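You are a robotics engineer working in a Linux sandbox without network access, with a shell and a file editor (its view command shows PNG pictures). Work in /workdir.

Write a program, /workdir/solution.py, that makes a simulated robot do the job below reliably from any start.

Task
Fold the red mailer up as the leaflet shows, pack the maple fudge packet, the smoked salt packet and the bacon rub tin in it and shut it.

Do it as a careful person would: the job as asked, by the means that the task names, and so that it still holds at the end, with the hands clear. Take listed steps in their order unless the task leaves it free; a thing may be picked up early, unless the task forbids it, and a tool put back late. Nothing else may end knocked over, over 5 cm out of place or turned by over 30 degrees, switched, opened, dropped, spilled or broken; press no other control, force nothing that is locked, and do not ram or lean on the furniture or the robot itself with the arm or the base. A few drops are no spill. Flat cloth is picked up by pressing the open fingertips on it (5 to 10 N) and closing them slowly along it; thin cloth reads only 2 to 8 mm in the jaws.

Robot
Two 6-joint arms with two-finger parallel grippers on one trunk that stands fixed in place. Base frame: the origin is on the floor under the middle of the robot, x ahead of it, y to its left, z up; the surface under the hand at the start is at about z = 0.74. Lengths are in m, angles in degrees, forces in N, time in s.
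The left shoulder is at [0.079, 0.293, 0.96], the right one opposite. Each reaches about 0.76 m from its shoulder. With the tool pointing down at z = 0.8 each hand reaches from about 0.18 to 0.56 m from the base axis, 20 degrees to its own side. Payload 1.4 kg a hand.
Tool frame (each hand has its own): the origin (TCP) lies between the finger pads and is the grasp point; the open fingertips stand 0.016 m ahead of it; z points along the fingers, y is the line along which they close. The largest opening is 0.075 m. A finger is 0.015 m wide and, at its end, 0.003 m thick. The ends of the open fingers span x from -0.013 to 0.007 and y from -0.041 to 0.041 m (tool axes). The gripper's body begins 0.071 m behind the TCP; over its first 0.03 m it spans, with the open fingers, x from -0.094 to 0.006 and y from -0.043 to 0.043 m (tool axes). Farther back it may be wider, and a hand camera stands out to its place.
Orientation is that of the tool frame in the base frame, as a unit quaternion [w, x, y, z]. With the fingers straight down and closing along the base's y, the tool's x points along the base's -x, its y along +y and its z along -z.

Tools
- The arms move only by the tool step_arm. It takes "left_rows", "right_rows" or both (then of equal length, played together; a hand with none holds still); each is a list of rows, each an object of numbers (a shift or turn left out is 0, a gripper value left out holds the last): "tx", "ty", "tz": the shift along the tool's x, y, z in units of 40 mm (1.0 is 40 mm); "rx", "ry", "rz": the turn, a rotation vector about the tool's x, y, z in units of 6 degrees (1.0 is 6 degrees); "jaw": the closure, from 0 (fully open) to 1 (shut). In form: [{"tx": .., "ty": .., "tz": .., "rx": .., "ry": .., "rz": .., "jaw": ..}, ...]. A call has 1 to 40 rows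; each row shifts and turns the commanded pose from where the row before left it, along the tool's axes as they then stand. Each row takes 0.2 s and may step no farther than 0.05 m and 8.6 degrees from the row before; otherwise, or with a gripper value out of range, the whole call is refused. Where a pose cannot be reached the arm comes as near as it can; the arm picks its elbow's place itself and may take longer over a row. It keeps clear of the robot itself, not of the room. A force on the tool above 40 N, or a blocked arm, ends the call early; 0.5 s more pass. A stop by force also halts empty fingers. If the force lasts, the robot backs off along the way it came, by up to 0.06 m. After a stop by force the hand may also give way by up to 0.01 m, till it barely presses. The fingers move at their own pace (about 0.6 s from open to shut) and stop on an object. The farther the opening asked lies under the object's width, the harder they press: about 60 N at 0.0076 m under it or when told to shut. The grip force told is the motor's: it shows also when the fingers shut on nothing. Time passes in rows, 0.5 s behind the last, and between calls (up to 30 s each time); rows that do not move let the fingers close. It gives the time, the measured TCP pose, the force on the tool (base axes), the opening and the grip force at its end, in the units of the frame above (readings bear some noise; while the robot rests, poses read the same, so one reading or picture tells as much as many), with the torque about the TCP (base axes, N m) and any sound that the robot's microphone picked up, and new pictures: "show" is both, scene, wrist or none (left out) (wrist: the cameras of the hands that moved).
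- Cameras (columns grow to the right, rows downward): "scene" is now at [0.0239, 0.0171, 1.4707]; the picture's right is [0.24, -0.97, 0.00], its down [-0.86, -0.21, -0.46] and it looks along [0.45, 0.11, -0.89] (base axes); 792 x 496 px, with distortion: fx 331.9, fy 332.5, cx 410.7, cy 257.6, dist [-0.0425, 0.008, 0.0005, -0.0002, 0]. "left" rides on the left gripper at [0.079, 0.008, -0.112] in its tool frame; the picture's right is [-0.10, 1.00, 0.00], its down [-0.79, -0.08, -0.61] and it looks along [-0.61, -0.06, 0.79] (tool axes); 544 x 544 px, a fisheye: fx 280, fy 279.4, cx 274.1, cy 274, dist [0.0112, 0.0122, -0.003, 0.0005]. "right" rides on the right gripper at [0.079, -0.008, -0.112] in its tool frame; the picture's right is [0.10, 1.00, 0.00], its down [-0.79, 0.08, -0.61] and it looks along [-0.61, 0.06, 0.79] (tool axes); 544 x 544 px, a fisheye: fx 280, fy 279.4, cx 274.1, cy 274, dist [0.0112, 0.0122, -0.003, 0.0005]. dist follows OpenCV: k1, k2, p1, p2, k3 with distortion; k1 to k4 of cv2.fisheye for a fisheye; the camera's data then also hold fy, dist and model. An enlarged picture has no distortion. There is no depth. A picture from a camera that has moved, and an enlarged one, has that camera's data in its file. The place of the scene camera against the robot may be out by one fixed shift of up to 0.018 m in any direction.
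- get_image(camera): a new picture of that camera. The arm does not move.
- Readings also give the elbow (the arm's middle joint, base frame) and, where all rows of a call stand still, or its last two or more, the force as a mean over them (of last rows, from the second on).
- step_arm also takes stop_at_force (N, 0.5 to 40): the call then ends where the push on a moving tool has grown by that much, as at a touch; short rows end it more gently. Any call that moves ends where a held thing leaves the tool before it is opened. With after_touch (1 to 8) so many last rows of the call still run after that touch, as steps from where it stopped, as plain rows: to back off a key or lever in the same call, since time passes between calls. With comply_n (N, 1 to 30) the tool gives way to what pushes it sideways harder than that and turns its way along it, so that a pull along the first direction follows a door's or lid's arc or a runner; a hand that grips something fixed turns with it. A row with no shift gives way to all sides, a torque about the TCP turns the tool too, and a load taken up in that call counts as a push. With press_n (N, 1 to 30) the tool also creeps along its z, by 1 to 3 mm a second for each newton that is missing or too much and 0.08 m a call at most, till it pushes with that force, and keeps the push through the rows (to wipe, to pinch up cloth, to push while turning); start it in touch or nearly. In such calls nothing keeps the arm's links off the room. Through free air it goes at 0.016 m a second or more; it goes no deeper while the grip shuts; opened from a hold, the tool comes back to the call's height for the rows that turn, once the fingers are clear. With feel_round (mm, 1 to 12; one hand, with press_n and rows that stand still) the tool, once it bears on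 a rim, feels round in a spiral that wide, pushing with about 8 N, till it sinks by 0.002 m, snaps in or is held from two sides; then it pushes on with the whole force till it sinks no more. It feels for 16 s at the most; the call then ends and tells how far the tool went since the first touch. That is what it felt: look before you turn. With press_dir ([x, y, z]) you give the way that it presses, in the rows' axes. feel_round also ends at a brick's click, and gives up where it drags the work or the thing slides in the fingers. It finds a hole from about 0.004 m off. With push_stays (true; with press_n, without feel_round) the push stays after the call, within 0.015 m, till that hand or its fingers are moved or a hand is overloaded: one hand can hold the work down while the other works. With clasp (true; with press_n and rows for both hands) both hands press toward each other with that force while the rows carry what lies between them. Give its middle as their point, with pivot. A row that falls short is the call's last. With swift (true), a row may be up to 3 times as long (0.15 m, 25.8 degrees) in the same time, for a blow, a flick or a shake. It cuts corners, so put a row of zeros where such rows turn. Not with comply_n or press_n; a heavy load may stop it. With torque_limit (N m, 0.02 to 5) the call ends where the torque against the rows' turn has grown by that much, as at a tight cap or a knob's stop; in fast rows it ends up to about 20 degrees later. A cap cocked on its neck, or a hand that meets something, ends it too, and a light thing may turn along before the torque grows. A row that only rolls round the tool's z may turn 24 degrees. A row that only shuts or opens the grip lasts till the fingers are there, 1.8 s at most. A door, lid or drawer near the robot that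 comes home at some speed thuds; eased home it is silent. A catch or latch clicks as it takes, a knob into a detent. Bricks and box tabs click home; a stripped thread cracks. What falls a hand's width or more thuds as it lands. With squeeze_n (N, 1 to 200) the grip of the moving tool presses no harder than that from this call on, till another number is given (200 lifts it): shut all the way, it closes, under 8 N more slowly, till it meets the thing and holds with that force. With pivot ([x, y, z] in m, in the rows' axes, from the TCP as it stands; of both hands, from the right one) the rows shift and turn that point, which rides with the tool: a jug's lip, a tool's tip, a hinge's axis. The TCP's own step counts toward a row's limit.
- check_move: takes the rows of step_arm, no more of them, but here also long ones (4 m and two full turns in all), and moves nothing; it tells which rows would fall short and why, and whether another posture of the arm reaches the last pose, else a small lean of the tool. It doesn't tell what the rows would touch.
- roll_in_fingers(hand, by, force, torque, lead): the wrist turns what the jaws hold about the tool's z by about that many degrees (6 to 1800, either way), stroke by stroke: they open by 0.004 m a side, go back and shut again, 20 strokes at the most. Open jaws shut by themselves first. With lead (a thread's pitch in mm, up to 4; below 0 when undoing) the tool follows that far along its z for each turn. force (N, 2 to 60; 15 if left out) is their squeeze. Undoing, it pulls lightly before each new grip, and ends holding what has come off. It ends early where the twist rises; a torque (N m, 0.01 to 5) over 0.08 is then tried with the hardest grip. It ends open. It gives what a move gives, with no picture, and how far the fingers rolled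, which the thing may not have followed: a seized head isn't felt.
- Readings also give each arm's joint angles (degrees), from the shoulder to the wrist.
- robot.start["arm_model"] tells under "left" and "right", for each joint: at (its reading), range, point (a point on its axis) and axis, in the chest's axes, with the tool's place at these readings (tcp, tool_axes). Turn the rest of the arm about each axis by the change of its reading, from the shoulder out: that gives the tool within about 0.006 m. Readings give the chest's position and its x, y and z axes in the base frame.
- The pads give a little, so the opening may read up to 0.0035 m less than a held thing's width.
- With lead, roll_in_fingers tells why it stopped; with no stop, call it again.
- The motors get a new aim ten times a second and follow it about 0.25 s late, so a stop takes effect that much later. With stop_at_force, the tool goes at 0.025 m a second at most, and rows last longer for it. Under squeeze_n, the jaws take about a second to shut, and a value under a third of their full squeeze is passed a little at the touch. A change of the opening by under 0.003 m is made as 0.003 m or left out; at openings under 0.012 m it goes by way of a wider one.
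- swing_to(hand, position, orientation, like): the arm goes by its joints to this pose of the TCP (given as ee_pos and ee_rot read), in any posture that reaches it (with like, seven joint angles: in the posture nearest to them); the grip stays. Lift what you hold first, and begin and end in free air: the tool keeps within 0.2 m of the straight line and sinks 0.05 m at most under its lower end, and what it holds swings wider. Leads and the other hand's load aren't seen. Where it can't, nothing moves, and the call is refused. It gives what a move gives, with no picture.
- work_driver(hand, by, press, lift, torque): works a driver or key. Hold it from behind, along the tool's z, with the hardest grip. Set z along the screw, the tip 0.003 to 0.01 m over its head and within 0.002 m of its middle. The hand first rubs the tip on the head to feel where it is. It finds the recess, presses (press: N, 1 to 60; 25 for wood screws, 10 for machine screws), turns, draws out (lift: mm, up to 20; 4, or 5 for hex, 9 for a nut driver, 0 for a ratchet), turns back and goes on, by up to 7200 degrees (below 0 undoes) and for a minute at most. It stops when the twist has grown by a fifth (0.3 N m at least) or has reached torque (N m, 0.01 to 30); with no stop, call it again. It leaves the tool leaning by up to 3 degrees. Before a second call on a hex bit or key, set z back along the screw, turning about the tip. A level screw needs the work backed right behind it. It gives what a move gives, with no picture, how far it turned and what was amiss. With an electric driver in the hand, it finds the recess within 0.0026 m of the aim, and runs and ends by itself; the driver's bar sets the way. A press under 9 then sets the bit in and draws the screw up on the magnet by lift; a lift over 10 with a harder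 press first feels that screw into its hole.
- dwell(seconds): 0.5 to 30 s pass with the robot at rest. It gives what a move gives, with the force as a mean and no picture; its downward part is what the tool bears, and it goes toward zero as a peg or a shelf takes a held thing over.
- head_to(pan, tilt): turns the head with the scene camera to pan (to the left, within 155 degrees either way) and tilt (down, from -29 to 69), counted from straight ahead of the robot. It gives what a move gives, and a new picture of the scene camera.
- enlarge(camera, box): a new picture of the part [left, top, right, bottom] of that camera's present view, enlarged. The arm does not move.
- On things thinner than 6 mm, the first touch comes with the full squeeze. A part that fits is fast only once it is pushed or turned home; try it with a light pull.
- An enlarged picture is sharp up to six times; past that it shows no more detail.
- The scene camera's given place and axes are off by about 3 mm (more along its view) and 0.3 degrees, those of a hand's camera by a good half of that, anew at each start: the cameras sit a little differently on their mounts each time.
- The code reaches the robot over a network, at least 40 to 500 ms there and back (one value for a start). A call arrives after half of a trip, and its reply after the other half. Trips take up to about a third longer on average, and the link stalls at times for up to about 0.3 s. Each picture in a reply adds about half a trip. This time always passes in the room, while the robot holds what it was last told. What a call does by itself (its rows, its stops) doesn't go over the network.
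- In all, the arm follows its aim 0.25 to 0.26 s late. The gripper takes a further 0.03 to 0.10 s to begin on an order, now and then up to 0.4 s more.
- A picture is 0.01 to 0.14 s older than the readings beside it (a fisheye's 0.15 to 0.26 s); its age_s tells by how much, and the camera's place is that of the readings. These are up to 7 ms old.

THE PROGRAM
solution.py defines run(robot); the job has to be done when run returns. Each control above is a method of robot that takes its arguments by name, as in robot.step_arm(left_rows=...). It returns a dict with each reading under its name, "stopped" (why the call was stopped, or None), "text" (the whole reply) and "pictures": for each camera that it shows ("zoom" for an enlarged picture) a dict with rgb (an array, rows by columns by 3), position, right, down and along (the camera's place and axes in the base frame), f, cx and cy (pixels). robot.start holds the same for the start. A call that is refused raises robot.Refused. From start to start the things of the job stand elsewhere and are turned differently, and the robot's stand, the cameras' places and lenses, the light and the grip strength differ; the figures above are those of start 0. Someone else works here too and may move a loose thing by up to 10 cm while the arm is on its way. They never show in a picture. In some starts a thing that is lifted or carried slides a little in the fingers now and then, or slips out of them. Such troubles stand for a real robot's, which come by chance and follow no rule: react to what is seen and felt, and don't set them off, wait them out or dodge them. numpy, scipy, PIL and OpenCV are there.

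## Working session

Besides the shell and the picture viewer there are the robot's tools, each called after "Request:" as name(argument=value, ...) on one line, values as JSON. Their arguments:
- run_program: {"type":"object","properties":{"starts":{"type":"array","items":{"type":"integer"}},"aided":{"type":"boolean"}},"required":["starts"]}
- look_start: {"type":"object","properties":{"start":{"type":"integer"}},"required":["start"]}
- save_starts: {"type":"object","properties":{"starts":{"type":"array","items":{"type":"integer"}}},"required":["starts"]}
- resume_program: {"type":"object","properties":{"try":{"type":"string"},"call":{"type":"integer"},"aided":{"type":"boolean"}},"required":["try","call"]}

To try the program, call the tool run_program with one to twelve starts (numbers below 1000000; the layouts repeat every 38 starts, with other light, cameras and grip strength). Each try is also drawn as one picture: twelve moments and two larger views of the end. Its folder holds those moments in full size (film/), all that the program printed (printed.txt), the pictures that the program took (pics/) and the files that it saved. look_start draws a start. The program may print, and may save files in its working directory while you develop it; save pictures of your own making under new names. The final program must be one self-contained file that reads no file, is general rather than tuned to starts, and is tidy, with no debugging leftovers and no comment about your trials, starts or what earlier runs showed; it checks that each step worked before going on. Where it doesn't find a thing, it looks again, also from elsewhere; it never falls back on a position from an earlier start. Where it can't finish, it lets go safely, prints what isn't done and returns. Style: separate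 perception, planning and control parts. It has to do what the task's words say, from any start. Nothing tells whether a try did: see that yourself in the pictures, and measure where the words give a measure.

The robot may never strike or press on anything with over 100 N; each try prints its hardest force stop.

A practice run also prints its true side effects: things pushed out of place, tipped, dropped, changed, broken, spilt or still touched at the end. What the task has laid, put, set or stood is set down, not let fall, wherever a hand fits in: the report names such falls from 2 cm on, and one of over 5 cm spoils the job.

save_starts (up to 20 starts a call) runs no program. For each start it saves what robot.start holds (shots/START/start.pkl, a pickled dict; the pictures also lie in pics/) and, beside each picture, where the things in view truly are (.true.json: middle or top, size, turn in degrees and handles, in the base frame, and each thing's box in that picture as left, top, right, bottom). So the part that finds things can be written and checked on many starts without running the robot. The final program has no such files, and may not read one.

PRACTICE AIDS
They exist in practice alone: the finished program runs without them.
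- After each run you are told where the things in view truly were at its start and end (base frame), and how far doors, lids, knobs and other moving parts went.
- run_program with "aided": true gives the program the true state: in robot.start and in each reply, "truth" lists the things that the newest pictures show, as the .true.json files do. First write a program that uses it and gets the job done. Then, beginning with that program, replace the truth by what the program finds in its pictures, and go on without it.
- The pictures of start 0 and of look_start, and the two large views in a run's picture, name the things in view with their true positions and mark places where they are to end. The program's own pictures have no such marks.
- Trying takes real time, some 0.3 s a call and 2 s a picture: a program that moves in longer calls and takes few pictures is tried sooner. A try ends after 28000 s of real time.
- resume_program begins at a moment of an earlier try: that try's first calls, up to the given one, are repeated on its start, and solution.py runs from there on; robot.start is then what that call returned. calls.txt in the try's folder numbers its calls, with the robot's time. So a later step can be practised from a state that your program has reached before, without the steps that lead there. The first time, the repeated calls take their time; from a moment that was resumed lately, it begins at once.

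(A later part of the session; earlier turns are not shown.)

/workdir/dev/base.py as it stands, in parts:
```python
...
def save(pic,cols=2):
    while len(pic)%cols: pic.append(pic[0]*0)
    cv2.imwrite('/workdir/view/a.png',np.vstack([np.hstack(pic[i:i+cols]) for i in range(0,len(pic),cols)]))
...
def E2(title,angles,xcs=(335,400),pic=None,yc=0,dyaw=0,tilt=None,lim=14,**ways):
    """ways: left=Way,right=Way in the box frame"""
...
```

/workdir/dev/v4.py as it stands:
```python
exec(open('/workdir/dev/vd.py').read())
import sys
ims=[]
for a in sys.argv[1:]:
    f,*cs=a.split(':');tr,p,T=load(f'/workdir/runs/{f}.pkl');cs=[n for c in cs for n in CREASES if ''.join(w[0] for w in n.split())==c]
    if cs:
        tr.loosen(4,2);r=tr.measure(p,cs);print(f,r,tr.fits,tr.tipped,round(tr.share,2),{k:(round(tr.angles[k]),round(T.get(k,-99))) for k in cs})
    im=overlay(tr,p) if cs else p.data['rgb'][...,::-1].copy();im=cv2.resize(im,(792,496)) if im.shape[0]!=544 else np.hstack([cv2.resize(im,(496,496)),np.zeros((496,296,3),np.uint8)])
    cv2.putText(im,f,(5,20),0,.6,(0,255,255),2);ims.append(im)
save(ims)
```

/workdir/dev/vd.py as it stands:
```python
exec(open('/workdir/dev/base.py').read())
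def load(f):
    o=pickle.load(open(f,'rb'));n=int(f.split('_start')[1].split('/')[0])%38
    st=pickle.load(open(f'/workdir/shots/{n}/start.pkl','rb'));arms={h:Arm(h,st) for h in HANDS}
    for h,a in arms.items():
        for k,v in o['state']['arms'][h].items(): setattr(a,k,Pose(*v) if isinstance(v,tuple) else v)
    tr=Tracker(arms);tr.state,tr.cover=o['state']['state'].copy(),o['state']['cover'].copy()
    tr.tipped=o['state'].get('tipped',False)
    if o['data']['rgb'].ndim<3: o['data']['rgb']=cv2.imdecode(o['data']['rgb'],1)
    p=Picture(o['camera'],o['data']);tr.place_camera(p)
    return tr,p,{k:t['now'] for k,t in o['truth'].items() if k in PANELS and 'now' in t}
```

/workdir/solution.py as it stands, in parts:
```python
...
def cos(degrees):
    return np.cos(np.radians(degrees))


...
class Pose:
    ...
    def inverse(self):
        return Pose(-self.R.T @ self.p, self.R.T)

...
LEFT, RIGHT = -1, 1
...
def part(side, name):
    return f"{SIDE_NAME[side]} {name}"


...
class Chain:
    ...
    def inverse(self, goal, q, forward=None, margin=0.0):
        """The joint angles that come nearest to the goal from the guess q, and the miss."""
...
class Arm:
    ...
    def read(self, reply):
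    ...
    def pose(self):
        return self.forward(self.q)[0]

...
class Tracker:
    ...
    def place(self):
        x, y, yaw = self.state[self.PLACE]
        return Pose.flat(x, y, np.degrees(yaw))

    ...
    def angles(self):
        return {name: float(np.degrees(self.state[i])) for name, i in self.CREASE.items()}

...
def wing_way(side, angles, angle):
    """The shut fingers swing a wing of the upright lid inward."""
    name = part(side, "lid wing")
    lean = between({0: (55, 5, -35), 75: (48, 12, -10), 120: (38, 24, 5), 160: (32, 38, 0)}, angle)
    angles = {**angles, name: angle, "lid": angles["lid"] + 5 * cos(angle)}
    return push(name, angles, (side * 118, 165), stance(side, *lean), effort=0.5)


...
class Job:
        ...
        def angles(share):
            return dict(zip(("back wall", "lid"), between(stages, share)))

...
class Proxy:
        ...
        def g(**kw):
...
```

```bash
cd /workdir/runs; for s in 213; do echo "#### $s"; awk '/=== back/{f=1} f' 053_start$s/log.txt | grep -v 'journey\|===\|ear in$' | cut -c1-150; done
```

```text
#### 213
[215 509s]   measured lbe~-17 rfe~0(TRUE -9) | 
[216 509s]   measured fw~69 rfe~0(TRUE -9) | 
[225 527s] carried 1 50 4 to [400.  -0.   0.] -90
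[226 527s]   measured  | fw=88 bw=86 at[396.   1. -91.   0.]
[234 546s]   measured lbe~55 | lbe=54
[242 568s]   measured lbe~91 | bw=79 lbe=90
[243 568s]   measured lfe~-8 | 
[251 589s]   measured lfe~96 | lfe=96
[253 594s]   measured rbe~-16 | 
[257 602s]   measured fw~88 | 
[273 632s]   measured rbe~58 | rbe=56
[281 654s]   measured rbe~91 | bw=76 rbe=90
[282 654s]   measured rfe~-8 | 
[290 675s]   measured rfe~93 | rfe=94
[292 679s]   measured bw~73 l~8 rlw~8 | 
[292 679s] straighten the lid
[298 694s]   lid pinched: rlw=3
[300 697s]   lid bent: bw=92 l=-9 at[388.   2. -92.   0.]
[305 710s]   measured bw~87 l~-4 rlw~3 | bw=86 l=-1 rlw=6
[305 710s] fold the right side
[306 710s]   measured row~-0 riw~0 | 
[313 726s]   wedged: row=6 rwt=3 at[386.   7. -92.   0.]
[315 731s]   outer up: row=88 riw=4 rerr[-6. -3.  5.]
[317 735s]   half rolled: rbe=93 row=84 rwt=90 riw=14 rerr[ 4. -8. -5.]
[323 740s]   rolled: rfe=89 rbe=89 row=89 rwt=98 riw=63 rerr[-13.  -1.   9.]
[325 743s]   pinched 8.7: rwt=71 riw=109
[331 757s] fold the right side
[332 757s]   measured row~90 riw~96(TRUE 102) | rwt=76 riw=102
   TEXT 338 heard: click, click
[339 774s]   pressed 0 0: rwt=90 riw=90 lerr[-0. -5.  4.]
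[343 782s]   measured bw~87 l~-1 llw~-1 | 
[343 782s] fold the left side
[344 782s]   measured low~0 liw~0 | 
[345 782s]   measured fw~89 | 
[360 811s]   wedged: low=4 lerr[-0. -6. -5.]
[362 817s]   outer up: low=89 lwt=5 liw=4 lerr[ 7. -4.  2.]
[364 820s]   half rolled: low=84 lwt=90 liw=18 lerr[-3. -7. -6.]
[370 827s]   rolled: lfe=89 low=89 lwt=81 liw=87 lerr[10.  2.  3.]
[372 829s]   pinched 8.7: lwt=72 liw=108 lerr[ 4. -2. -5.]
[378 844s] fold the left side
[379 844s]   measured low~90 lwt~91(TRUE 76) liw~97(TRUE 104) | lwt=76 liw=104
   TEXT 385 heard: click, click
[387 862s]   pressed 0 0: bw=89 lwt=91 liw=89
[393 869s]   maple fudge packet at [-447.   20.] -112
[393 869s] pack the maple fudge packet
[406 896s]   maple fudge packet at [-54.   1.] -90 TRUE [-53.   0.] -91 z12 tilt 0
[410 902s]   bacon rub tin at [347.  60.] 93
[410 902s] pack the bacon rub tin
[423 929s]   bacon rub tin at [47. -9.] 93 TRUE [ 48. -10.] 104 z12 tilt 0
[427 935s]   smoked salt packet at [-373.  136.] -102
[427 935s] pack the smoked salt packet
   check_item failed 440 smoked salt packet scene 0.6
   CHEAT
[440 962s]   smoked salt packet at [-4.  1.] -90 TRUE [-9. -2.] 89 z12 tilt 0
[441 962s]   measured llw~0 | 
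[441 962s] turn the left lid wing in
[449 984s]   left lid wing pushed from 0: llw=15 rlw=-2 at[379.   7. -89.  12.] lerr[-11.  52.  61.] rerr[ 19.  -1. -10.]
[454 997s]   measured llw~10 | l=1 llw=12 at[382.   9. -91.   0.]
[454 997s] turn the left lid wing in
[459 1007s]   left lid wing pushed from 10: llw=22 at[379.   8. -88.  11.] lerr[-11.  52.  60.] rerr[ 19.  -0. -10.]
[464 1020s]   measured llw~14 | llw=14 at[378.  11. -88.   0.]
[464 1020s] turn the left lid wing in
[469 1030s]   left lid wing pushed from 14: llw=36 at[378.   9. -87.  12.] lerr[-5. 50. 55.] rerr[ 19.   0. -10.]
[474 1042s]   measured llw~21 | llw=22 at[377.  11. -86.   0.]
[474 1042s] turn the left lid wing in
[479 1053s]   left lid wing pushed from 21: l=-5 llw=167 lerr[6. 8. 8.]
[484 1065s]   measured llw~100 | l=-2 llw=98
[485 1065s]   measured rlw~3 | 
[485 1065s] turn the right lid wing in
[495 1091s]   right lid wing pushed from 1: l=4 tf=-3 rlw=20 at[380.   9. -85.  13.] lerr[-19.  -2. -12.] rerr[ 9. 55. 67.]
   fit 500 scene 0.48 fold_flaps>measured
[502 1103s]   measured rlw~19 | rlw=16 at[361.  20. -91.   0.]
[502 1103s] turn the right lid wing in
[507 1116s]   right lid wing pushed from 19: l=10 llw=102 rlw=25 at[365.  56. -87.   3.] lerr[-48. -62. -61.] rerr[-1. 30. 31.]
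   fit 512 scene 0.32 fold_flaps>measured
[514 1128s]   measured rlw~18 | l=2 llw=98 rlw=16 at[353.  49. -95.   0.]
[514 1128s] turn the right lid wing in
   TEXT 517 the left forearm leant on something, up to 9 N
[519 1140s]   right lid wing pushed from 18: llw=126 rlw=26 at[382.  63. -81.  10.] lerr[-54. -65. -63.] rerr[11. 44. 47.]
   TEXT 520 the left forearm leant on something, up to 7 N
   TEXT 521 the left forearm leant on something, up to 6 N
[524 1153s]   measured rlw~15 | l=12 llw=98 rlw=16 at[350.  51. -98.   0.]
[524 1153s] turn the right lid wing in
[529 1164s]   right lid wing pushed from 15: l=30 llw=112 rlw=20 at[357.  53. -96.  10.] lerr[-53. -69. -65.] rerr[-7. 31. 46.]
[534 1176s]   measured rlw~15 | l=15 llw=98 rlw=16 at[ 338.   47. -106.    0.]
FAILURE could not turn the right lid wing in
[536 1176s]   end real 3065 cpu 100:  lerr[-34. -76. -63.]
```

```bash
cd /workdir/dev; ls ../runs/053_start213/p44* ../runs/053_start213/p47* | tr '\n' ' '; python v4.py 053_start213/p445 053_start213/p448 053_start213/p478 053_start213/p440 2>&1 | tail -3; cd ../runs; awk '/=== pack/{f=1} f' 053_start213/log.txt | grep journey | head; awk '/=== side_l/{f=1} f' 053_start224/log.txt | grep -v 'journey\|===' | cut -c1-150
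```

```text
../runs/053_start213/p440.pkl ../runs/053_start213/p441.pkl ../runs/053_start213/p443.pkl ../runs/053_start213/p446.pkl ../runs/053_start213/p448.pkl ../runs/053_start213/p449.pkl ../runs/053_start213/p474.pkl ../runs/053_start213/p476.pkl ../runs/053_start213/p478.pkl ../runs/053_start213/p479.pkl                               ~~~~^^^^^^^^^^^^^^^^^^^^^^^^^^
  File "<string>", line 3, in load
FileNotFoundError: [Errno 2] No such file or directory: '/workdir/runs/053_start213/p445.pkl'
   journey left 2 -2 [27. 13.]
[329 678s]   maple fudge packet at [-345.    3.] 92
[329 678s] pack the maple fudge packet
[342 702s]   maple fudge packet at [-53.   1.] 90 TRUE [-53.   2.] -91 z12 tilt 0
[346 707s]   bacon rub tin at [364.  40.] 92
[346 707s] pack the bacon rub tin
[359 732s]   bacon rub tin at [49. -5.] 92 TRUE [48. -6.] 106 z12 tilt 0
[363 738s]   smoked salt packet at [-328.  136.] -153
[363 738s] pack the smoked salt packet
   check_item failed 376 smoked salt packet scene 0.53
   CHEAT
[376 765s]   smoked salt packet at [-4.  2.] -90 TRUE [-3. -1.] -90 z12 tilt 0
[377 765s]   measured llw~0 | 
[377 765s] turn the left lid wing in
[385 786s]   left lid wing pushed from 0: fw=90 llw=21 rlw=-2 at[383.   7. -87.  13.] lerr[-7. 49. 62.] rerr[21. -2. -9.]
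[390 798s]   measured llw~14 | bw=91 llw=11 at[380.  12. -85.   0.]
[390 798s] turn the left lid wing in
[395 808s]   left lid wing pushed from 14: l=7 llw=38 at[381.  11. -85.  14.] lerr[-0. 45. 60.] rerr[ 19.  -2. -10.]
   fit 400 scene 0.45 fold_flaps>measured
[402 819s]   measured llw~27 | l=2 llw=21 at[365.   3. -78.   0.]
[402 819s] turn the left lid wing in
[407 830s]   left lid wing pushed from 27: l=12 llw=25 at[378. -34. -86.   2.] lerr[ 3. 28. 28.] rerr[ 41. -79. -66.]
   fit 412 scene 0.28 fold_flaps>measured
[414 842s]   measured llw~26 | l=2 llw=21 at[370. -31. -80.   0.]
[414 842s] turn the left lid wing in
   TEXT 417 the right forearm leant on something, up to 11 N
[419 853s]   left lid wing pushed from 26: l=20 at[405. -51. -97.   6.] lerr[-19.  47.  39.] rerr[ 56. -77. -67.]
   TEXT 420 the right forearm leant on something, up to 8 N
   TEXT 421 the right forearm leant on something, up to 8 N
[424 865s]   measured llw~36 | l=8 llw=33 rwt=87 at[390. -44. -91.   0.]
FAILURE could not turn the left lid wing in
[426 865s]   end real 2356 cpu 84:  rerr[ 62. -68. -67.]
```

```bash
cd /workdir/dev; python v4.py 053_start213/p446 053_start213/p448 053_start213/p478 053_start213/p440 2>&1 | tail -3; python - <<'EOF'
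import cv2
a=cv2.imread('/workdir/view/a.png');cv2.imwrite('/workdir/view/a.png',cv2.resize(a,None,fx=.8,fy=.8,interpolation=cv2.INTER_AREA))
EOF
grep -n "wing" -A14 old/*.py 2>/dev/null | grep -n "def s_wing" -A22 | head -60; grep -n "def s_wing" -A26 ../runs/046_start17/solution.py | head -50; grep -n "wing" ../runs/046_start17/log.txt | cut -c1-250 | head
```

```text
1599:def s_wing_r(J):
1600-    h=J.hands; cheat(J); g=J.holder(RIGHT); h.pinch(g); h.move(LEFT,[g.pinch(89,15)],rest=2); J.swing_wing(RIGHT); h.stand_by(RIGHT); h.let_go(g); h.stand_by(LEFT); J.sight.look('scene'); J.note(est(J))
1601:def s_wing_l(J):
1602-    h=J.hands; cheat(J); g=J.holder(LEFT); h.pinch(g); h.move(RIGHT,[g.pinch(89,15)],rest=2); J.swing_wing(LEFT); h.stand_by(LEFT); J.sight.look('scene'); J.note(est(J))
1603-def s_tuck(J):
1604-    h=J.hands; cheat(J); J.bend_tuck(LEFT); h.stand_by(LEFT); h.let_go(J.holder(LEFT)); h.stand_by(RIGHT); J.sight.look('scene'); J.note(est(J))
1605-def s_close(J): cheat(J); J.shut_lid(RIGHT)
1606-STAGES=[s_raise,s_front,s_start,s_lift,s_back,s_square,s_ears_r,s_ears_l,s_outer_l,s_roll_l,s_seat,s_side_r,s_seat_r,s_wing_r,s_wing_l,s_tuck,s_close]
1607-RESUME=('045_start17','s_seat_r')
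1608-STOP=''
3:[278 528s] right lid wing pushed from 6: fw=89 bw=89? l=-6 lfe=90? lbe=90 low=90 lwt=82 liw=97 rfe=90? rbe=90 row=90? rwt=81 riw=98 rlw=172 | true [392, 10, 741] -92.0 0 est [403.  13.] -91.3  lerr[-2. -7. -5.] rerr[-9. 10. 11.]
4:[283 537s] right lid wing done: fw=89 bw=89 l=-6? lfe=90? lbe=90 low=90 lwt=82 liw=97 rfe=90? rbe=90 row=90 rwt=81 riw=98 rlw=101 | true [392, 10, 742] -92.0 0 est [403.  13.] -91.3  lerr[-2. -7. -5.] rerr[-1.  4.  0.]
6:=== checkpoint s_wing_r call 290
10:[306 571s] left lid wing pushed from -1: fw=89 bw=90? l=-4 lfe=90? lbe=90 low=90 lwt=82 liw=97 llw=167 rfe=90? rbe=90? row=90 rwt=81 riw=98 rlw=101? | true [388, 11, 741] -92.0 0 est [396.  15.] -91.7  lerr[ 6. 10.  9.] rerr[ 1. -2. -3.]
11:[311 580s] left lid wing done: fw=89 bw=89 l=-2? lfe=90? lbe=90 low=90 lwt=82 liw=97 llw=98 rfe=90? rbe=90? row=90 rwt=81 riw=98 rlw=101 | true [388, 11, 742] -92.0 0 est [396.  15.] -91.7  lerr[-2.  4. -1.] rerr[ 1. -2. -3.]
13:=== checkpoint s_wing_l call 315
```

View /workdir/view/a.png

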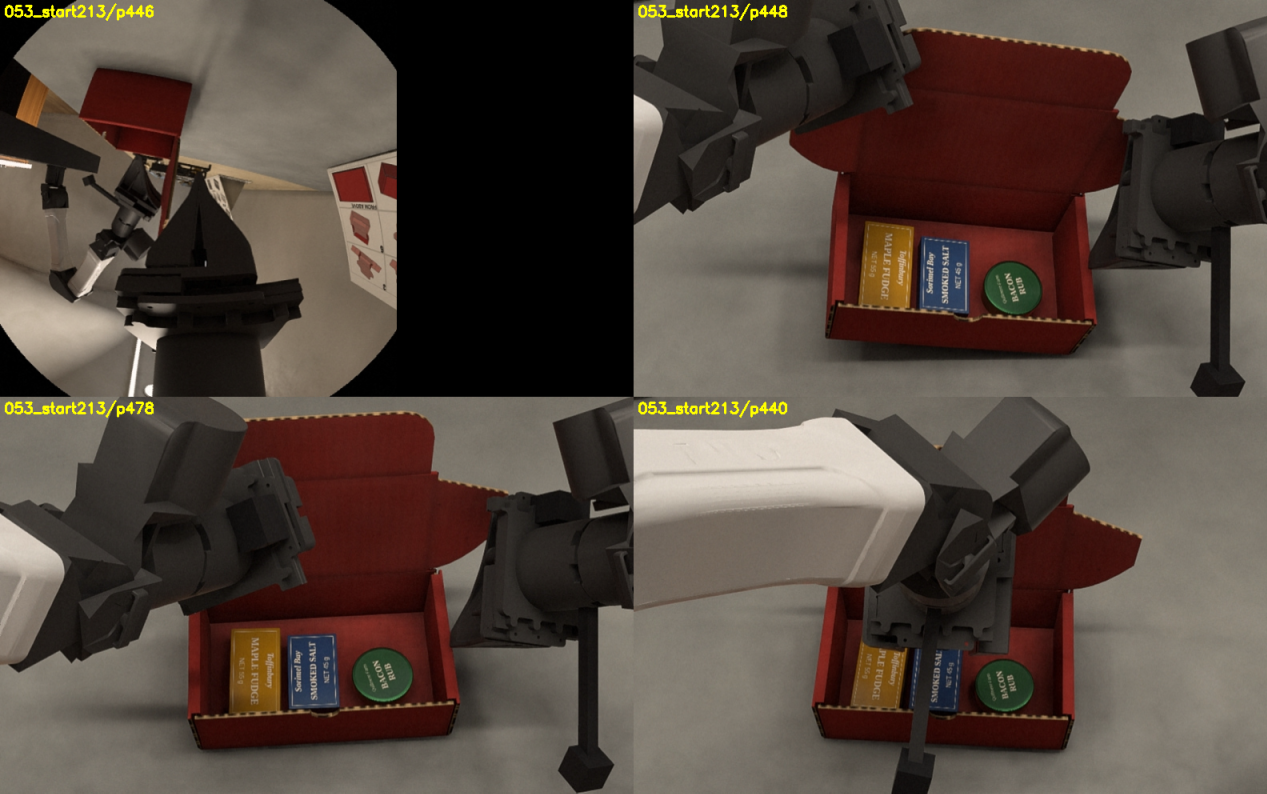

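```bash
cd /workdir/dev; cat > k13.py <<'EOF'
exec(open('/workdir/dev/vd.py').read())
for f in ('446','448','478'):
    tr,p,T=load(f'/workdir/runs/053_start213/p{f}.pkl');P=tr.place.inverse()
    for h,a in tr.arms.items():
        x=P@a.pose;g=P@a.goal;print(f,h,x.p,x.R[:,2],'goal',g.p,g.R[:,2],a.sensed_force)
    print({k:round(v) for k,v in tr.angles.items() if 'lid' in k or 'back wall' in k}, {k:round(v) for k,v in T.items() if 'lid' in k or 'back wall' in k})
A={'front wall':90,'back wall':89,'lid':-1,**{part(s,n):90 for s in(-1,1) for n in('front ear','back ear','outer wall','wall top','inner wall')}}
pic=[]
for ang in (0,20,45,75,120,160):
    w=wing_way(LEFT,A,ang);print(ang,w.pose.p,w.force)
    E2(f'{ang}',{**A,'left lid wing':ang,'lid':A['lid']+5*cos(ang)},xcs=(390,),pic=pic if ang in(0,45) else None,left=w)
save(pic,1)
EOF
python k13.py; grep -n "def swing_wing" -A22 ../runs/046_start17/solution.py; grep -n "def wing_way" -A12 ../runs/046_start17/solution.py
```

```text
446 left [-164.1   76.5  108.9] [ 0.8  0.  -0.6] goal [-163.2   81.1  111.4] [ 0.8  0.1 -0.6] [-8.8 -2.4  1.6]
446 right [99.8 -8.5 62.6] [-0.5  0.3 -0.8] goal [92.2 -6.4 70.1] [-0.5  0.3 -0.8] [-1.3 -3.4 19.9]
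{'back wall': 88, 'lid': 1, 'left lid wing': 0, 'right lid wing': 7} {'left lid wing': 0, 'lid': -1, 'right lid wing': 5, 'back wall': 89}
448 left [-71.2 100.7 172.7] [ 0.4  0.7 -0.5] goal [-60.2  48.6 111.4] [ 0.4  0.6 -0.7] [ 0.4  8.4 11.4]
448 right [111.3  -9.3  60.6] [-0.5  0.3 -0.8] goal [91.9 -8.5 70.1] [-0.5  0.3 -0.8] [-1.4 -6.3 23.1]
{'back wall': 88, 'lid': 0, 'left lid wing': 2, 'right lid wing': 6} {'left lid wing': 15, 'lid': -2, 'right lid wing': -2, 'back wall': 89}
478 left [-54.1  54.8 119.4] [ 0.5  0.6 -0.7] goal [-60.2  47.  111. ] [ 0.4  0.6 -0.7] [-1.1  1.7  3.7]
478 right [100.2  -7.3  61.9] [-0.5  0.4 -0.8] goal [93.7 -7.5 70.1] [-0.5  0.4 -0.8] [-1.9 -0.1 19.2]
{'back wall': 88, 'lid': 3, 'left lid wing': 20, 'right lid wing': 5} {'left lid wing': 167, 'lid': -5, 'right lid wing': -2, 'back wall': 91}
0 [-118.    65.9  110.3] [ 0.  -2.9 -0.2]
0:  [390] l27 l:llw=-0
20 [-117.9   49.7  109.5] [ 1.  -2.8 -0.1]
20:  [390] l29 l:llw=1
45 [-112.7   38.4  109.3] [ 2.1 -2.1 -0.1]
45:  [390] l30 l:llw=2
75 [-100.9   30.   110.1] [ 2.8 -0.8  0. ]
75:  [390] l28 l:llw=2
120 [-77.   31.8 112. ] [ 2.6  1.5 -0.1]
120:  [390] l21 l:llw=2
160 [-60.   48.3 111.2] [ 1.   2.7 -0.3]
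160:  [390] l19 l:llw=6
1426:    def swing_wing(self, side):
1427-        hands, name, last = self.hands, part(side, "lid wing"), 160
1428-
1429-        def way(angle):
1430-            return wing_way(side, self.tracker.angles, angle)
1431-
1432-        def clear_of_wing(angle):
1433-            return slack(way(angle), -14 * unit(way(angle).force), 0)
1434-
1435-        hands.come_to(side, slack(clear_of_wing(self.angle(name)), side * 45 * X))
1436-        first = self.angle(name)
1437-        hands.move(side, [clear_of_wing(first)] + [way(angle) for angle in steps(first, 60, 10)], step=10, rest=2)
1438-        self.note("60")
1439-        hands.move(side, [way(angle) for angle in steps(60, 120, 10)], step=10, rest=2)
1440-        self.note("120")
1441-        hands.move(side, [way(angle) for angle in steps(120, last, 10)], step=10, rest=2)
1442-        self.note(f"{name} pushed from {first:.0f}")
1443-        self.body.wait(4)
1444-        rest = 0.58 * last
1445-        hands.move(side, [slack(way(angle)) for angle in steps(last, rest - 15, 20)], step=16, rest=0)
1446-        hands.withdraw(side, side * 45 * X + 20 * Z)
1447-        self.tracker.expect_angle(name, rest, 8)
1448-        self.note(f"{name} done")
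1079:def wing_way(side, angles, angle):
1080-    """The shut fingers swing a wing of the upright lid inward."""
1081-    name = part(side, "lid wing")
1082-    lean = between({0: (55, 5, -35), 75: (48, 12, -10), 120: (38, 24, 5), 160: (32, 38, 0)}, angle)
1083-    angles = {**angles, name: angle, "lid": angles["lid"] + 5 * cos(angle)}
1084-    return push(name, angles, (side * 118, 165), stance(side, *lean), effort=0.7)
1085-
1086-
1087-def tuck_pinch(side, angles, angle, width=None, back=0.0):
1088-    """The fingers lie on the two faces of the tuck flap, coming slantwise from one side."""
1089-    z, y = -vec(side * sin(60), cos(60), 0), -side * Z
1090-    flat = Pose(vec(side * 55, 257, CARD / 2) - back * z, np.stack([cross(y, z), y, z], 1))
1091-    return Way(fold({**angles, "tuck flap": angle})["tuck flap"] @ flat, width=width)
```

```bash
cd /workdir/runs; for s in 199 286 277 261; do echo "#### $s"; awk '/=== ears_r/{f=1} f' 053_start$s/log.txt | grep -v 'journey\|===\|side$\|wedged' | cut -c1-130 | head -19; done; echo '#### 224'; awk '/=== ears_r/{f=1} /=== side_l/{f=0} f' 053_start224/log.txt | grep 'lid\|click\|pressed\|pinched\|bw~' | cut -c1-130
```

```text
#### 199
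[191 465s]   measured bw~75 l~6 rlw~6 | 
[191 465s] straighten the lid
   fit 194 right 0.56 ld_side>straighten_lid>come_to
[197 480s]   lid pinched: rlw=3
[199 483s]   lid bent: bw=92 l=-10 at[391.  -1. -94.   0.]
[204 497s]   measured bw~87 l~-5 rlw~3 | bw=85 l=-1 rlw=5
[205 497s]   measured row~-1 riw~-0 | 
[214 520s]   outer up: row=89 rwt=6 riw=5 rerr[-8.  0.  7.]
[216 524s]   half rolled: rbe=96 row=86 rwt=88 riw=14 rerr[ 1. -7. -5.]
[222 531s]   rolled: rfe=89 rbe=89 row=89 rwt=92 riw=71 rerr[-12.   2.   5.]
[224 534s]   pinched 8.6: rwt=70 riw=110
[231 548s]   measured row~90 riw~100(TRUE 109) | 
[238 567s]   pressed 0 -2: fw=89
[241 573s]   pressed -24 -2: 
[244 580s]   pressed 24 -2: 
[248 588s]   measured row~90 rwt~87(TRUE 70) riw~104 | 
[252 598s]   pressed 0 -2: 
[255 605s]   pressed -24 -2: 
[258 612s]   pressed 24 -2: 
#### 286
[247 661s]   measured bw~79 l~6 rlw~7 | 
[247 661s] straighten the lid
   fit 250 right 0.57 ld_side>straighten_lid>come_to
[253 678s]   lid pinched: l=3 rlw=-2
[255 682s]   lid bent: bw=92 l=-22 rlw=2 at[396.  -2. -96.   1.]
[260 697s]   measured bw~88 l~-8 rlw~6 | bw=89 l=-9 rlw=5
[261 697s]   measured row~-1 riw~-0 | 
   STOPPED 266 fold_side>roll_side>raise_outer_wall>move>move stopped in row 11 (right hand): the force on the tool passed its lim
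While trying to fold the right side: stopped in row 11 (right hand): the force on the tool passed its limit at 40 N (the readings 
[271 726s]   measured row~-0 riw~0 | fw=85 at[394.   9. -96.   0.]
[272 726s]   measured fw~86 | 
[281 747s] carried -1 -50 2 to [400.  -0.   0.] -90
[282 747s]   measured  | fw=89 bw=86 at[403.   9. -89.   0.]
[291 769s]   outer up: row=91 rwt=5 riw=4 rerr[-8. -2. -4.]
[293 774s]   half rolled: rbe=98 rwt=90 riw=18 rerr[  3. -10.  -7.]
[299 781s]   rolled: rfe=89 rbe=89 rwt=96 riw=65 rerr[-14.  -3.   4.]
[301 785s]   pinched 8.6: rwt=70 riw=110 rerr[-4. -6. -4.]
[308 801s]   measured row~90 rwt~90(TRUE 70) riw~88(TRUE 109) | 
[315 820s]   pressed 0 -2: 
#### 277
[267 686s]   measured bw~76 l~6 rlw~8 | 
[267 686s] straighten the lid
[273 702s]   lid pinched: rlw=2
[275 705s]   lid bent: bw=92 l=-20
[280 723s]   measured bw~88 l~-9 rlw~7 | bw=87 l=-7 rlw=9
[281 723s]   measured row~-1 riw~-0 | 
   TEXT 286 the right forearm leant on something, up to 7 N
[290 746s]   outer up: row=90 rwt=5 riw=4 rerr[-7. -3.  2.]
[292 750s]   half rolled: rbe=99 row=87 rwt=88 riw=15 rerr[-0. -8. -6.]
[298 757s]   rolled: rfe=89 rbe=89 rwt=97 riw=64 rerr[-12.  -2.   6.]
[300 760s]   pinched 8.7: row=90 rwt=70 riw=110
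[307 774s]   measured row~90 riw~97(TRUE 109) | 
[314 793s]   pressed 0 -2: 
[317 800s]   pressed -24 -2: 
[320 807s]   pressed 24 -2: 
[324 814s]   measured row~90 rwt~90(TRUE 70) riw~97(TRUE 108) | 
[328 825s]   pressed 0 -2: 
[331 832s]   pressed -24 -2: riw=107
[334 839s]   pressed 24 -2: 
#### 261
[237 529s]   measured bw~73 l~9 rlw~10 | 
[237 529s] straighten the lid
   fit 240 right 0.56 ld_side>straighten_lid>come_to
[243 544s]   lid pinched: rlw=3 at[402.   2. -95.   0.]
[245 546s]   lid bent: bw=92 l=-16 at[395.   2. -96.   0.]
[250 559s]   measured bw~84 l~-4 rlw~6 | bw=84 l=-4 rlw=5
[250 559s] straighten the lid
[256 573s]   lid pinched: bw=81 rlw=2
[258 576s]   lid bent: bw=92 l=-16 at[389.   3. -97.   0.]
[263 589s]   measured bw~88 l~-8 rlw~2 | bw=85 l=-4 rlw=5
[264 589s]   measured row~-0 riw~0 | 
[273 610s]   outer up: row=87 rwt=5 riw=4 rerr[-7. -1.  6.]
[275 614s]   half rolled: row=36 rwt=32 riw=15 rerr[ 33. -12. -16.]
   STOPPED 276 fold_side>roll_side>nudge>move>move stopped in row 2 (right hand): the held thing left the tool; the comma [0.1, 1.
   STOPPED 277 fold_side>roll_side>nudge>move>move>move stopped in row 7 (right hand): the held thing left the tool; the comma [-0
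[283 625s]   rolled: fw=84 rfe=79 row=40 rwt=62 riw=-2 rerr[21. -3. 26.]
[285 627s]   pinched 43.2: row=43 rerr[23. -6. 19.]
While trying to fold the right side: the wall is not rolled round the ears
[290 640s]   measured row~41 rwt~48(TRUE 36) riw~-4(TRUE 3) | rfe=85 row=58 rwt=36 riw=3
#### 224
[226 496s]   measured bw~72 l~7 rlw~9 | 
[226 496s] straighten the lid
[232 510s]   lid pinched: rlw=-1 rerr[ 0. -0. -9.]
[234 512s]   lid bent: fw=91 bw=92 l=-13 rlw=2
[239 525s]   measured bw~87 l~-8(TRUE 0) rlw~-2 | fw=87 bw=83 l=0
[259 557s]   pinched 8.6: rwt=72 riw=108 rerr[-5. -4. -1.]
   TEXT 272 heard: click, click
[273 588s]   pressed 0 0: bw=88 rwt=90 riw=90
[277 594s]   measured bw~88 l~-1 llw~-1 | 
[308 642s]   pinched 8.6: fw=90 lwt=75 liw=105
   TEXT 321 heard: click, click
[323 671s]   pressed 0 0: lwt=95 liw=86
```

```bash
cd /workdir/dev; wc -l src/*.py stages.py devtail.py; cat build.sh; cat stages.py; cat devtail.py
```

```text
   153 src/00_head.py
   170 src/10_model.py
   240 src/20_control.py
   359 src/30_vision.py
   269 src/35_sight.py
   236 src/40_paths.py
   182 src/45_room.py
   165 src/50_hands.py
   527 src/60_job.py
     6 stages.py
   123 devtail.py
  2430 total
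#!/bin/bash
# build.sh [RUN STAGE|- ] [STOP] : development build
cd /workdir/dev
{ cat src/*.py; cat devtail.py ${STAGEFILE:-stages.py}
if [ -n "$1" ] && [ "$1" != - ]; then echo "RESUME=('$1','$2')"; grep "=== $2 " ../runs/$1/log.txt >&2; else echo RESUME=None; fi; echo "STOP='$3'"; } > ../solution.py
python -m py_compile ../solution.py
NOTES=True
try: V=variant()
except Exception: V=0
LID_BACK=(-20,-14,-20,-26)[V%4];STROKE=V%2==1;CLOSING=((.9,.85),(1,.75),(.75,1))[V%3]
STAGES=[('survey',Job.survey),('front',Job.fold_front_wall),('back',Job.fold_back_wall),('ears_l',lambda J:J.fold_ears(LEFT)),('ears_r',lambda J:J.fold_ears(RIGHT)),
 ('side_r',lambda J:J.fold_side(RIGHT)),('side_l',lambda J:J.fold_side(LEFT)),('pack',Job.pack),('flaps',Job.fold_flaps),('shut',Job.shut)]
# ---------------------------------------------------------------- development harness
import os, sys, pickle, time, re, traceback, io
np.set_printoptions(precision=0, suppress=True, linewidth=200)
def variant(): return int(re.search(r'start(\d+)', os.path.basename(os.getcwd())).group(1)) // 38
def abbr(n): return ''.join(w[0] for w in n.split())
class Proxy:
    def __init__(s, robot):
        s._r, s.start, s.Refused, s.calls, s.truth, s.clock = robot, robot.start, robot.Refused, 0, {}, 0
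        s._see(robot.start)
    def _see(s, r):
        s.clock = r.get('clock', s.clock)
        if 'left_width' in r: s.last = r
        if r.get('pictures'): s.fresh = set()
        for t in r.get('truth', []): s.truth[t['name'].replace('red mailer ', '')] = t; s.fresh.add(t['name'].replace('red mailer ', ''))
    fresh = set()
    def __getattr__(s, n):
        f = getattr(s._r, n)
        def g(**kw):
            s.calls += 1; r = f(**kw); s._see(r)
            for l in r['text'].split('\n'):
                if re.search('sound|heard|leant|click|thud|out of reach', l): print('   TEXT', s.calls, l[:220])
            if r.get('stopped'): print('   STOPPED', s.calls, where(), r['stopped'][:70], r['left_contact_force'], r['right_contact_force'])
            if n in ('get_image', 'enlarge') and JOB:
                J = JOB[0]; d = dict(list(r['pictures'].values())[0]); d['rgb'] = cv2.imencode('.jpg', d['rgb'], [1, 97, cv2.IMWRITE_JPEG_SAMPLING_FACTOR, 0x111111])[1]
                pickle.dump(dict(camera=kw['camera'], data=d, state=state_of(J), truth=dict(s.truth), fresh=s.fresh, where=where()), open(f'p{s.calls:03d}.pkl', 'wb'))
            return r
        return g
def where():
    return '>'.join(f'{f.name}' for f in traceback.extract_stack() if hasattr(Job, f.name) and f.name not in ('achieve', '__init__') or hasattr(Hands, f.name) and f.name != '__init__')[-60:]
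JOB = []; MISSED = {}
def state_of(J):
    o = dict(tipped=J.tracker.tipped, state=J.tracker.state.copy(), cover=J.tracker.cover.copy(), arms={}, calls=J.robot.calls)
    for h, a in J.body.arms.items():
        o['arms'][h] = {k: ((v.p, v.R) if isinstance(v, Pose) else v) for k, v in vars(a).items() if k != 'chain'}
    o['items'] = {i.name: (p.p, p.R) for i, p in J.sight.items.items()}
    return o
def set_state(J, o):
    J.tracker.state, J.tracker.cover, J.robot.calls, J.tracker.tipped = o['state'], o['cover'], o['calls'], o.get('tipped', False)
    for h, a in J.body.arms.items():
        for k, v in o['arms'][h].items(): setattr(a, k, Pose(*v) if isinstance(v, tuple) else v)
    J.sight.items = {i: Pose(*o['items'][i.name]) for i in ITEMS if i.name in o['items']}
    J.sight.table = Table.__new__(Table); vars(J.sight.table).update(o['table'])
    J.hands.holder = o['holder']; J.hands.grip = J.HOLDING_GRIPS[o['holder']] if o['grip'] else None
def true_angles(J): return {n: t['now'] for n, t in J.robot.truth.items() if n in PANELS and 'now' in t}
SHOWN = {}
def say(J, tag): print(f'[{J.robot.calls} {J.robot.clock:.0f}s] {tag}')
def changes(J):
    o = []
    for n, v in sorted(true_angles(J).items(), key=lambda t: CREASES.index(t[0])):
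        if abs(v - SHOWN.get(n, 0)) > 2.5: SHOWN[n] = v; o.append(f'{abbr(n)}={v:.0f}')
    m = J.robot.truth.get('red mailer')
    if m:
        now = vec(m['centre'][0] * 1000, m['centre'][1] * 1000, m['yaw'], m['tilt'])
        if np.abs(now - SHOWN.get('place', 0)).max() > 3.5: SHOWN['place'] = now; o.append(f'at{now}')
    return ' '.join(o)
def note(J, tag):
    if J.robot.truth and J.sight.overview and NOTES:
        J.sight.mailer_picture()
        if J.tracker.angles['right inner wall'] > 50 and J.tracker.angles['left inner wall'] > 50:
            J.sight.close_up(J.tracker.place(np.array([[-70, -40, 90], [70, 30, 150.]])))
    P = J.tracker.place; s = ''
    for h, a in J.body.arms.items():
        e = P.R.T @ (a.pose.p - a.goal.p)
        if norm(e) > (13 if a.load[2] < -9 else 6): s += f' {h[0]}err{e}'
    say(J, f'  {tag}: {changes(J)}{s}')
def item_note(J, item):
    P = J.tracker.place.inverse() @ J.sight.items[item]; s = f'  {item.name} at {P.p[:2]} {P.yaw:.0f}'
    t, m = J.robot.truth.get(item.name), J.robot.truth.get('red mailer')
    if t and m and norm(P.p) < 120:
        T = Pose.flat(m['centre'][0] * 1000, m['centre'][1] * 1000, m['yaw']).inverse() @ Pose.flat(t['centre'][0] * 1000, t['centre'][1] * 1000, t['yaw'])
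        s += f' TRUE {T.p[:2]} {T.yaw:.0f} z{t["centre"][2] * 1000 - 740:.0f} tilt {t.get("tilt", 0):.0f}'
    say(J, s)
Job.note, Job.say, Job.item_note = note, say, item_note
_measure = Sight.measure
def measure(s, *creases):
    _measure(s, *creases); J = JOB[0]; T = true_angles(J)
    bad = [f'{abbr(n)}~{J.angle(n):.0f}' + (f'(TRUE {T[n]:.0f})' if n in J.robot.fresh and abs(J.angle(n) - T[n]) > 6 else '') for n in CREASES
           if n in creases or n in T and n in J.robot.fresh and abs(J.angle(n) - T[n]) > 9]
    c = changes(J)
    if bad or c: say(J, f'  measured {" ".join(bad)}{" tipped" * J.tracker.tipped} | {c}')
Sight.measure = measure
_check = Sight.check_item
def check_item(s, item, picture, *a):
    r = _check(s, item, picture, *a); J = JOB[0]
    if not r:
        print('   check_item failed', J.robot.calls, item.name, picture.camera, round(fit_item(picture, s.tracker.spheres(), item, s.items[item].p)[1], 2))
        t, m = J.robot.truth.get(item.name), J.robot.truth.get('red mailer')
        if t and m and picture.camera == 'scene' and norm(vec(*t['centre']) - m['centre']) < .085: print('   CHEAT'); return True
    return r
Sight.check_item = check_item
_fit = Tracker.fit
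def fit(s, p, *a):
    r = _fit(s, p, *a)
    if s.share < .6: print('   fit', JOB[0].robot.calls, p.camera, round(s.share, 2), where()[-30:])
    return r
Tracker.fit = fit
_solve = Arm.solve
def solve(s, pose, q=None):
    q, m = _solve(s, pose, q)
    if m > 3 and sys._getframe(1).f_code.co_name.startswith('rows') and MISSED.get(JOB[0].robot.calls, 0) + 10 < m + 9:
        MISSED[JOB[0].robot.calls] = m + 30; print('   MISS', s.name, round(m), pose.p.round(), np.degrees(q).round(), where()[-40:])
    return q, m
Arm.solve = solve
def checkpoint(J, name):
    pickle.dump(dict(state_of(J), start={k: v for k, v in J.first.items() if k != 'pictures'}, overview=J.sight.overview.data, truth=J.robot.truth, table=vars(J.sight.table),
                     holder=J.hands.holder, grip=J.hands.grip is not None), open(f'c_{name}.pkl', 'wb'))
    print('===', name, 'call', J.robot.calls)
def run(robot):
    sys.stdout = open('log.txt', 'w', buffering=1); t0 = time.time()
    robot = Proxy(robot); stages = list(STAGES)
    if RESUME:
        o = pickle.load(open(f'/workdir/runs/{RESUME[0]}/c_{RESUME[1]}.pkl', 'rb')); robot.start = o['start']; robot.truth = o['truth']
    J = Job(robot); J.first = robot.start; JOB.append(J)
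    if RESUME:
        set_state(J, o); J.sight.overview = Picture('scene', o['overview'])
        stages = stages[[n for n, f in stages].index(RESUME[1]) + 1:]
    try:
        for n, f in stages:
            f(J); checkpoint(J, n)
            if n == STOP: break
    except Failure as e: print('FAILURE', e)
    except Exception: traceback.print_exc(file=sys.stdout)
    note(J, f'end real {time.time() - t0:.0f} cpu {time.process_time():.0f}')
```

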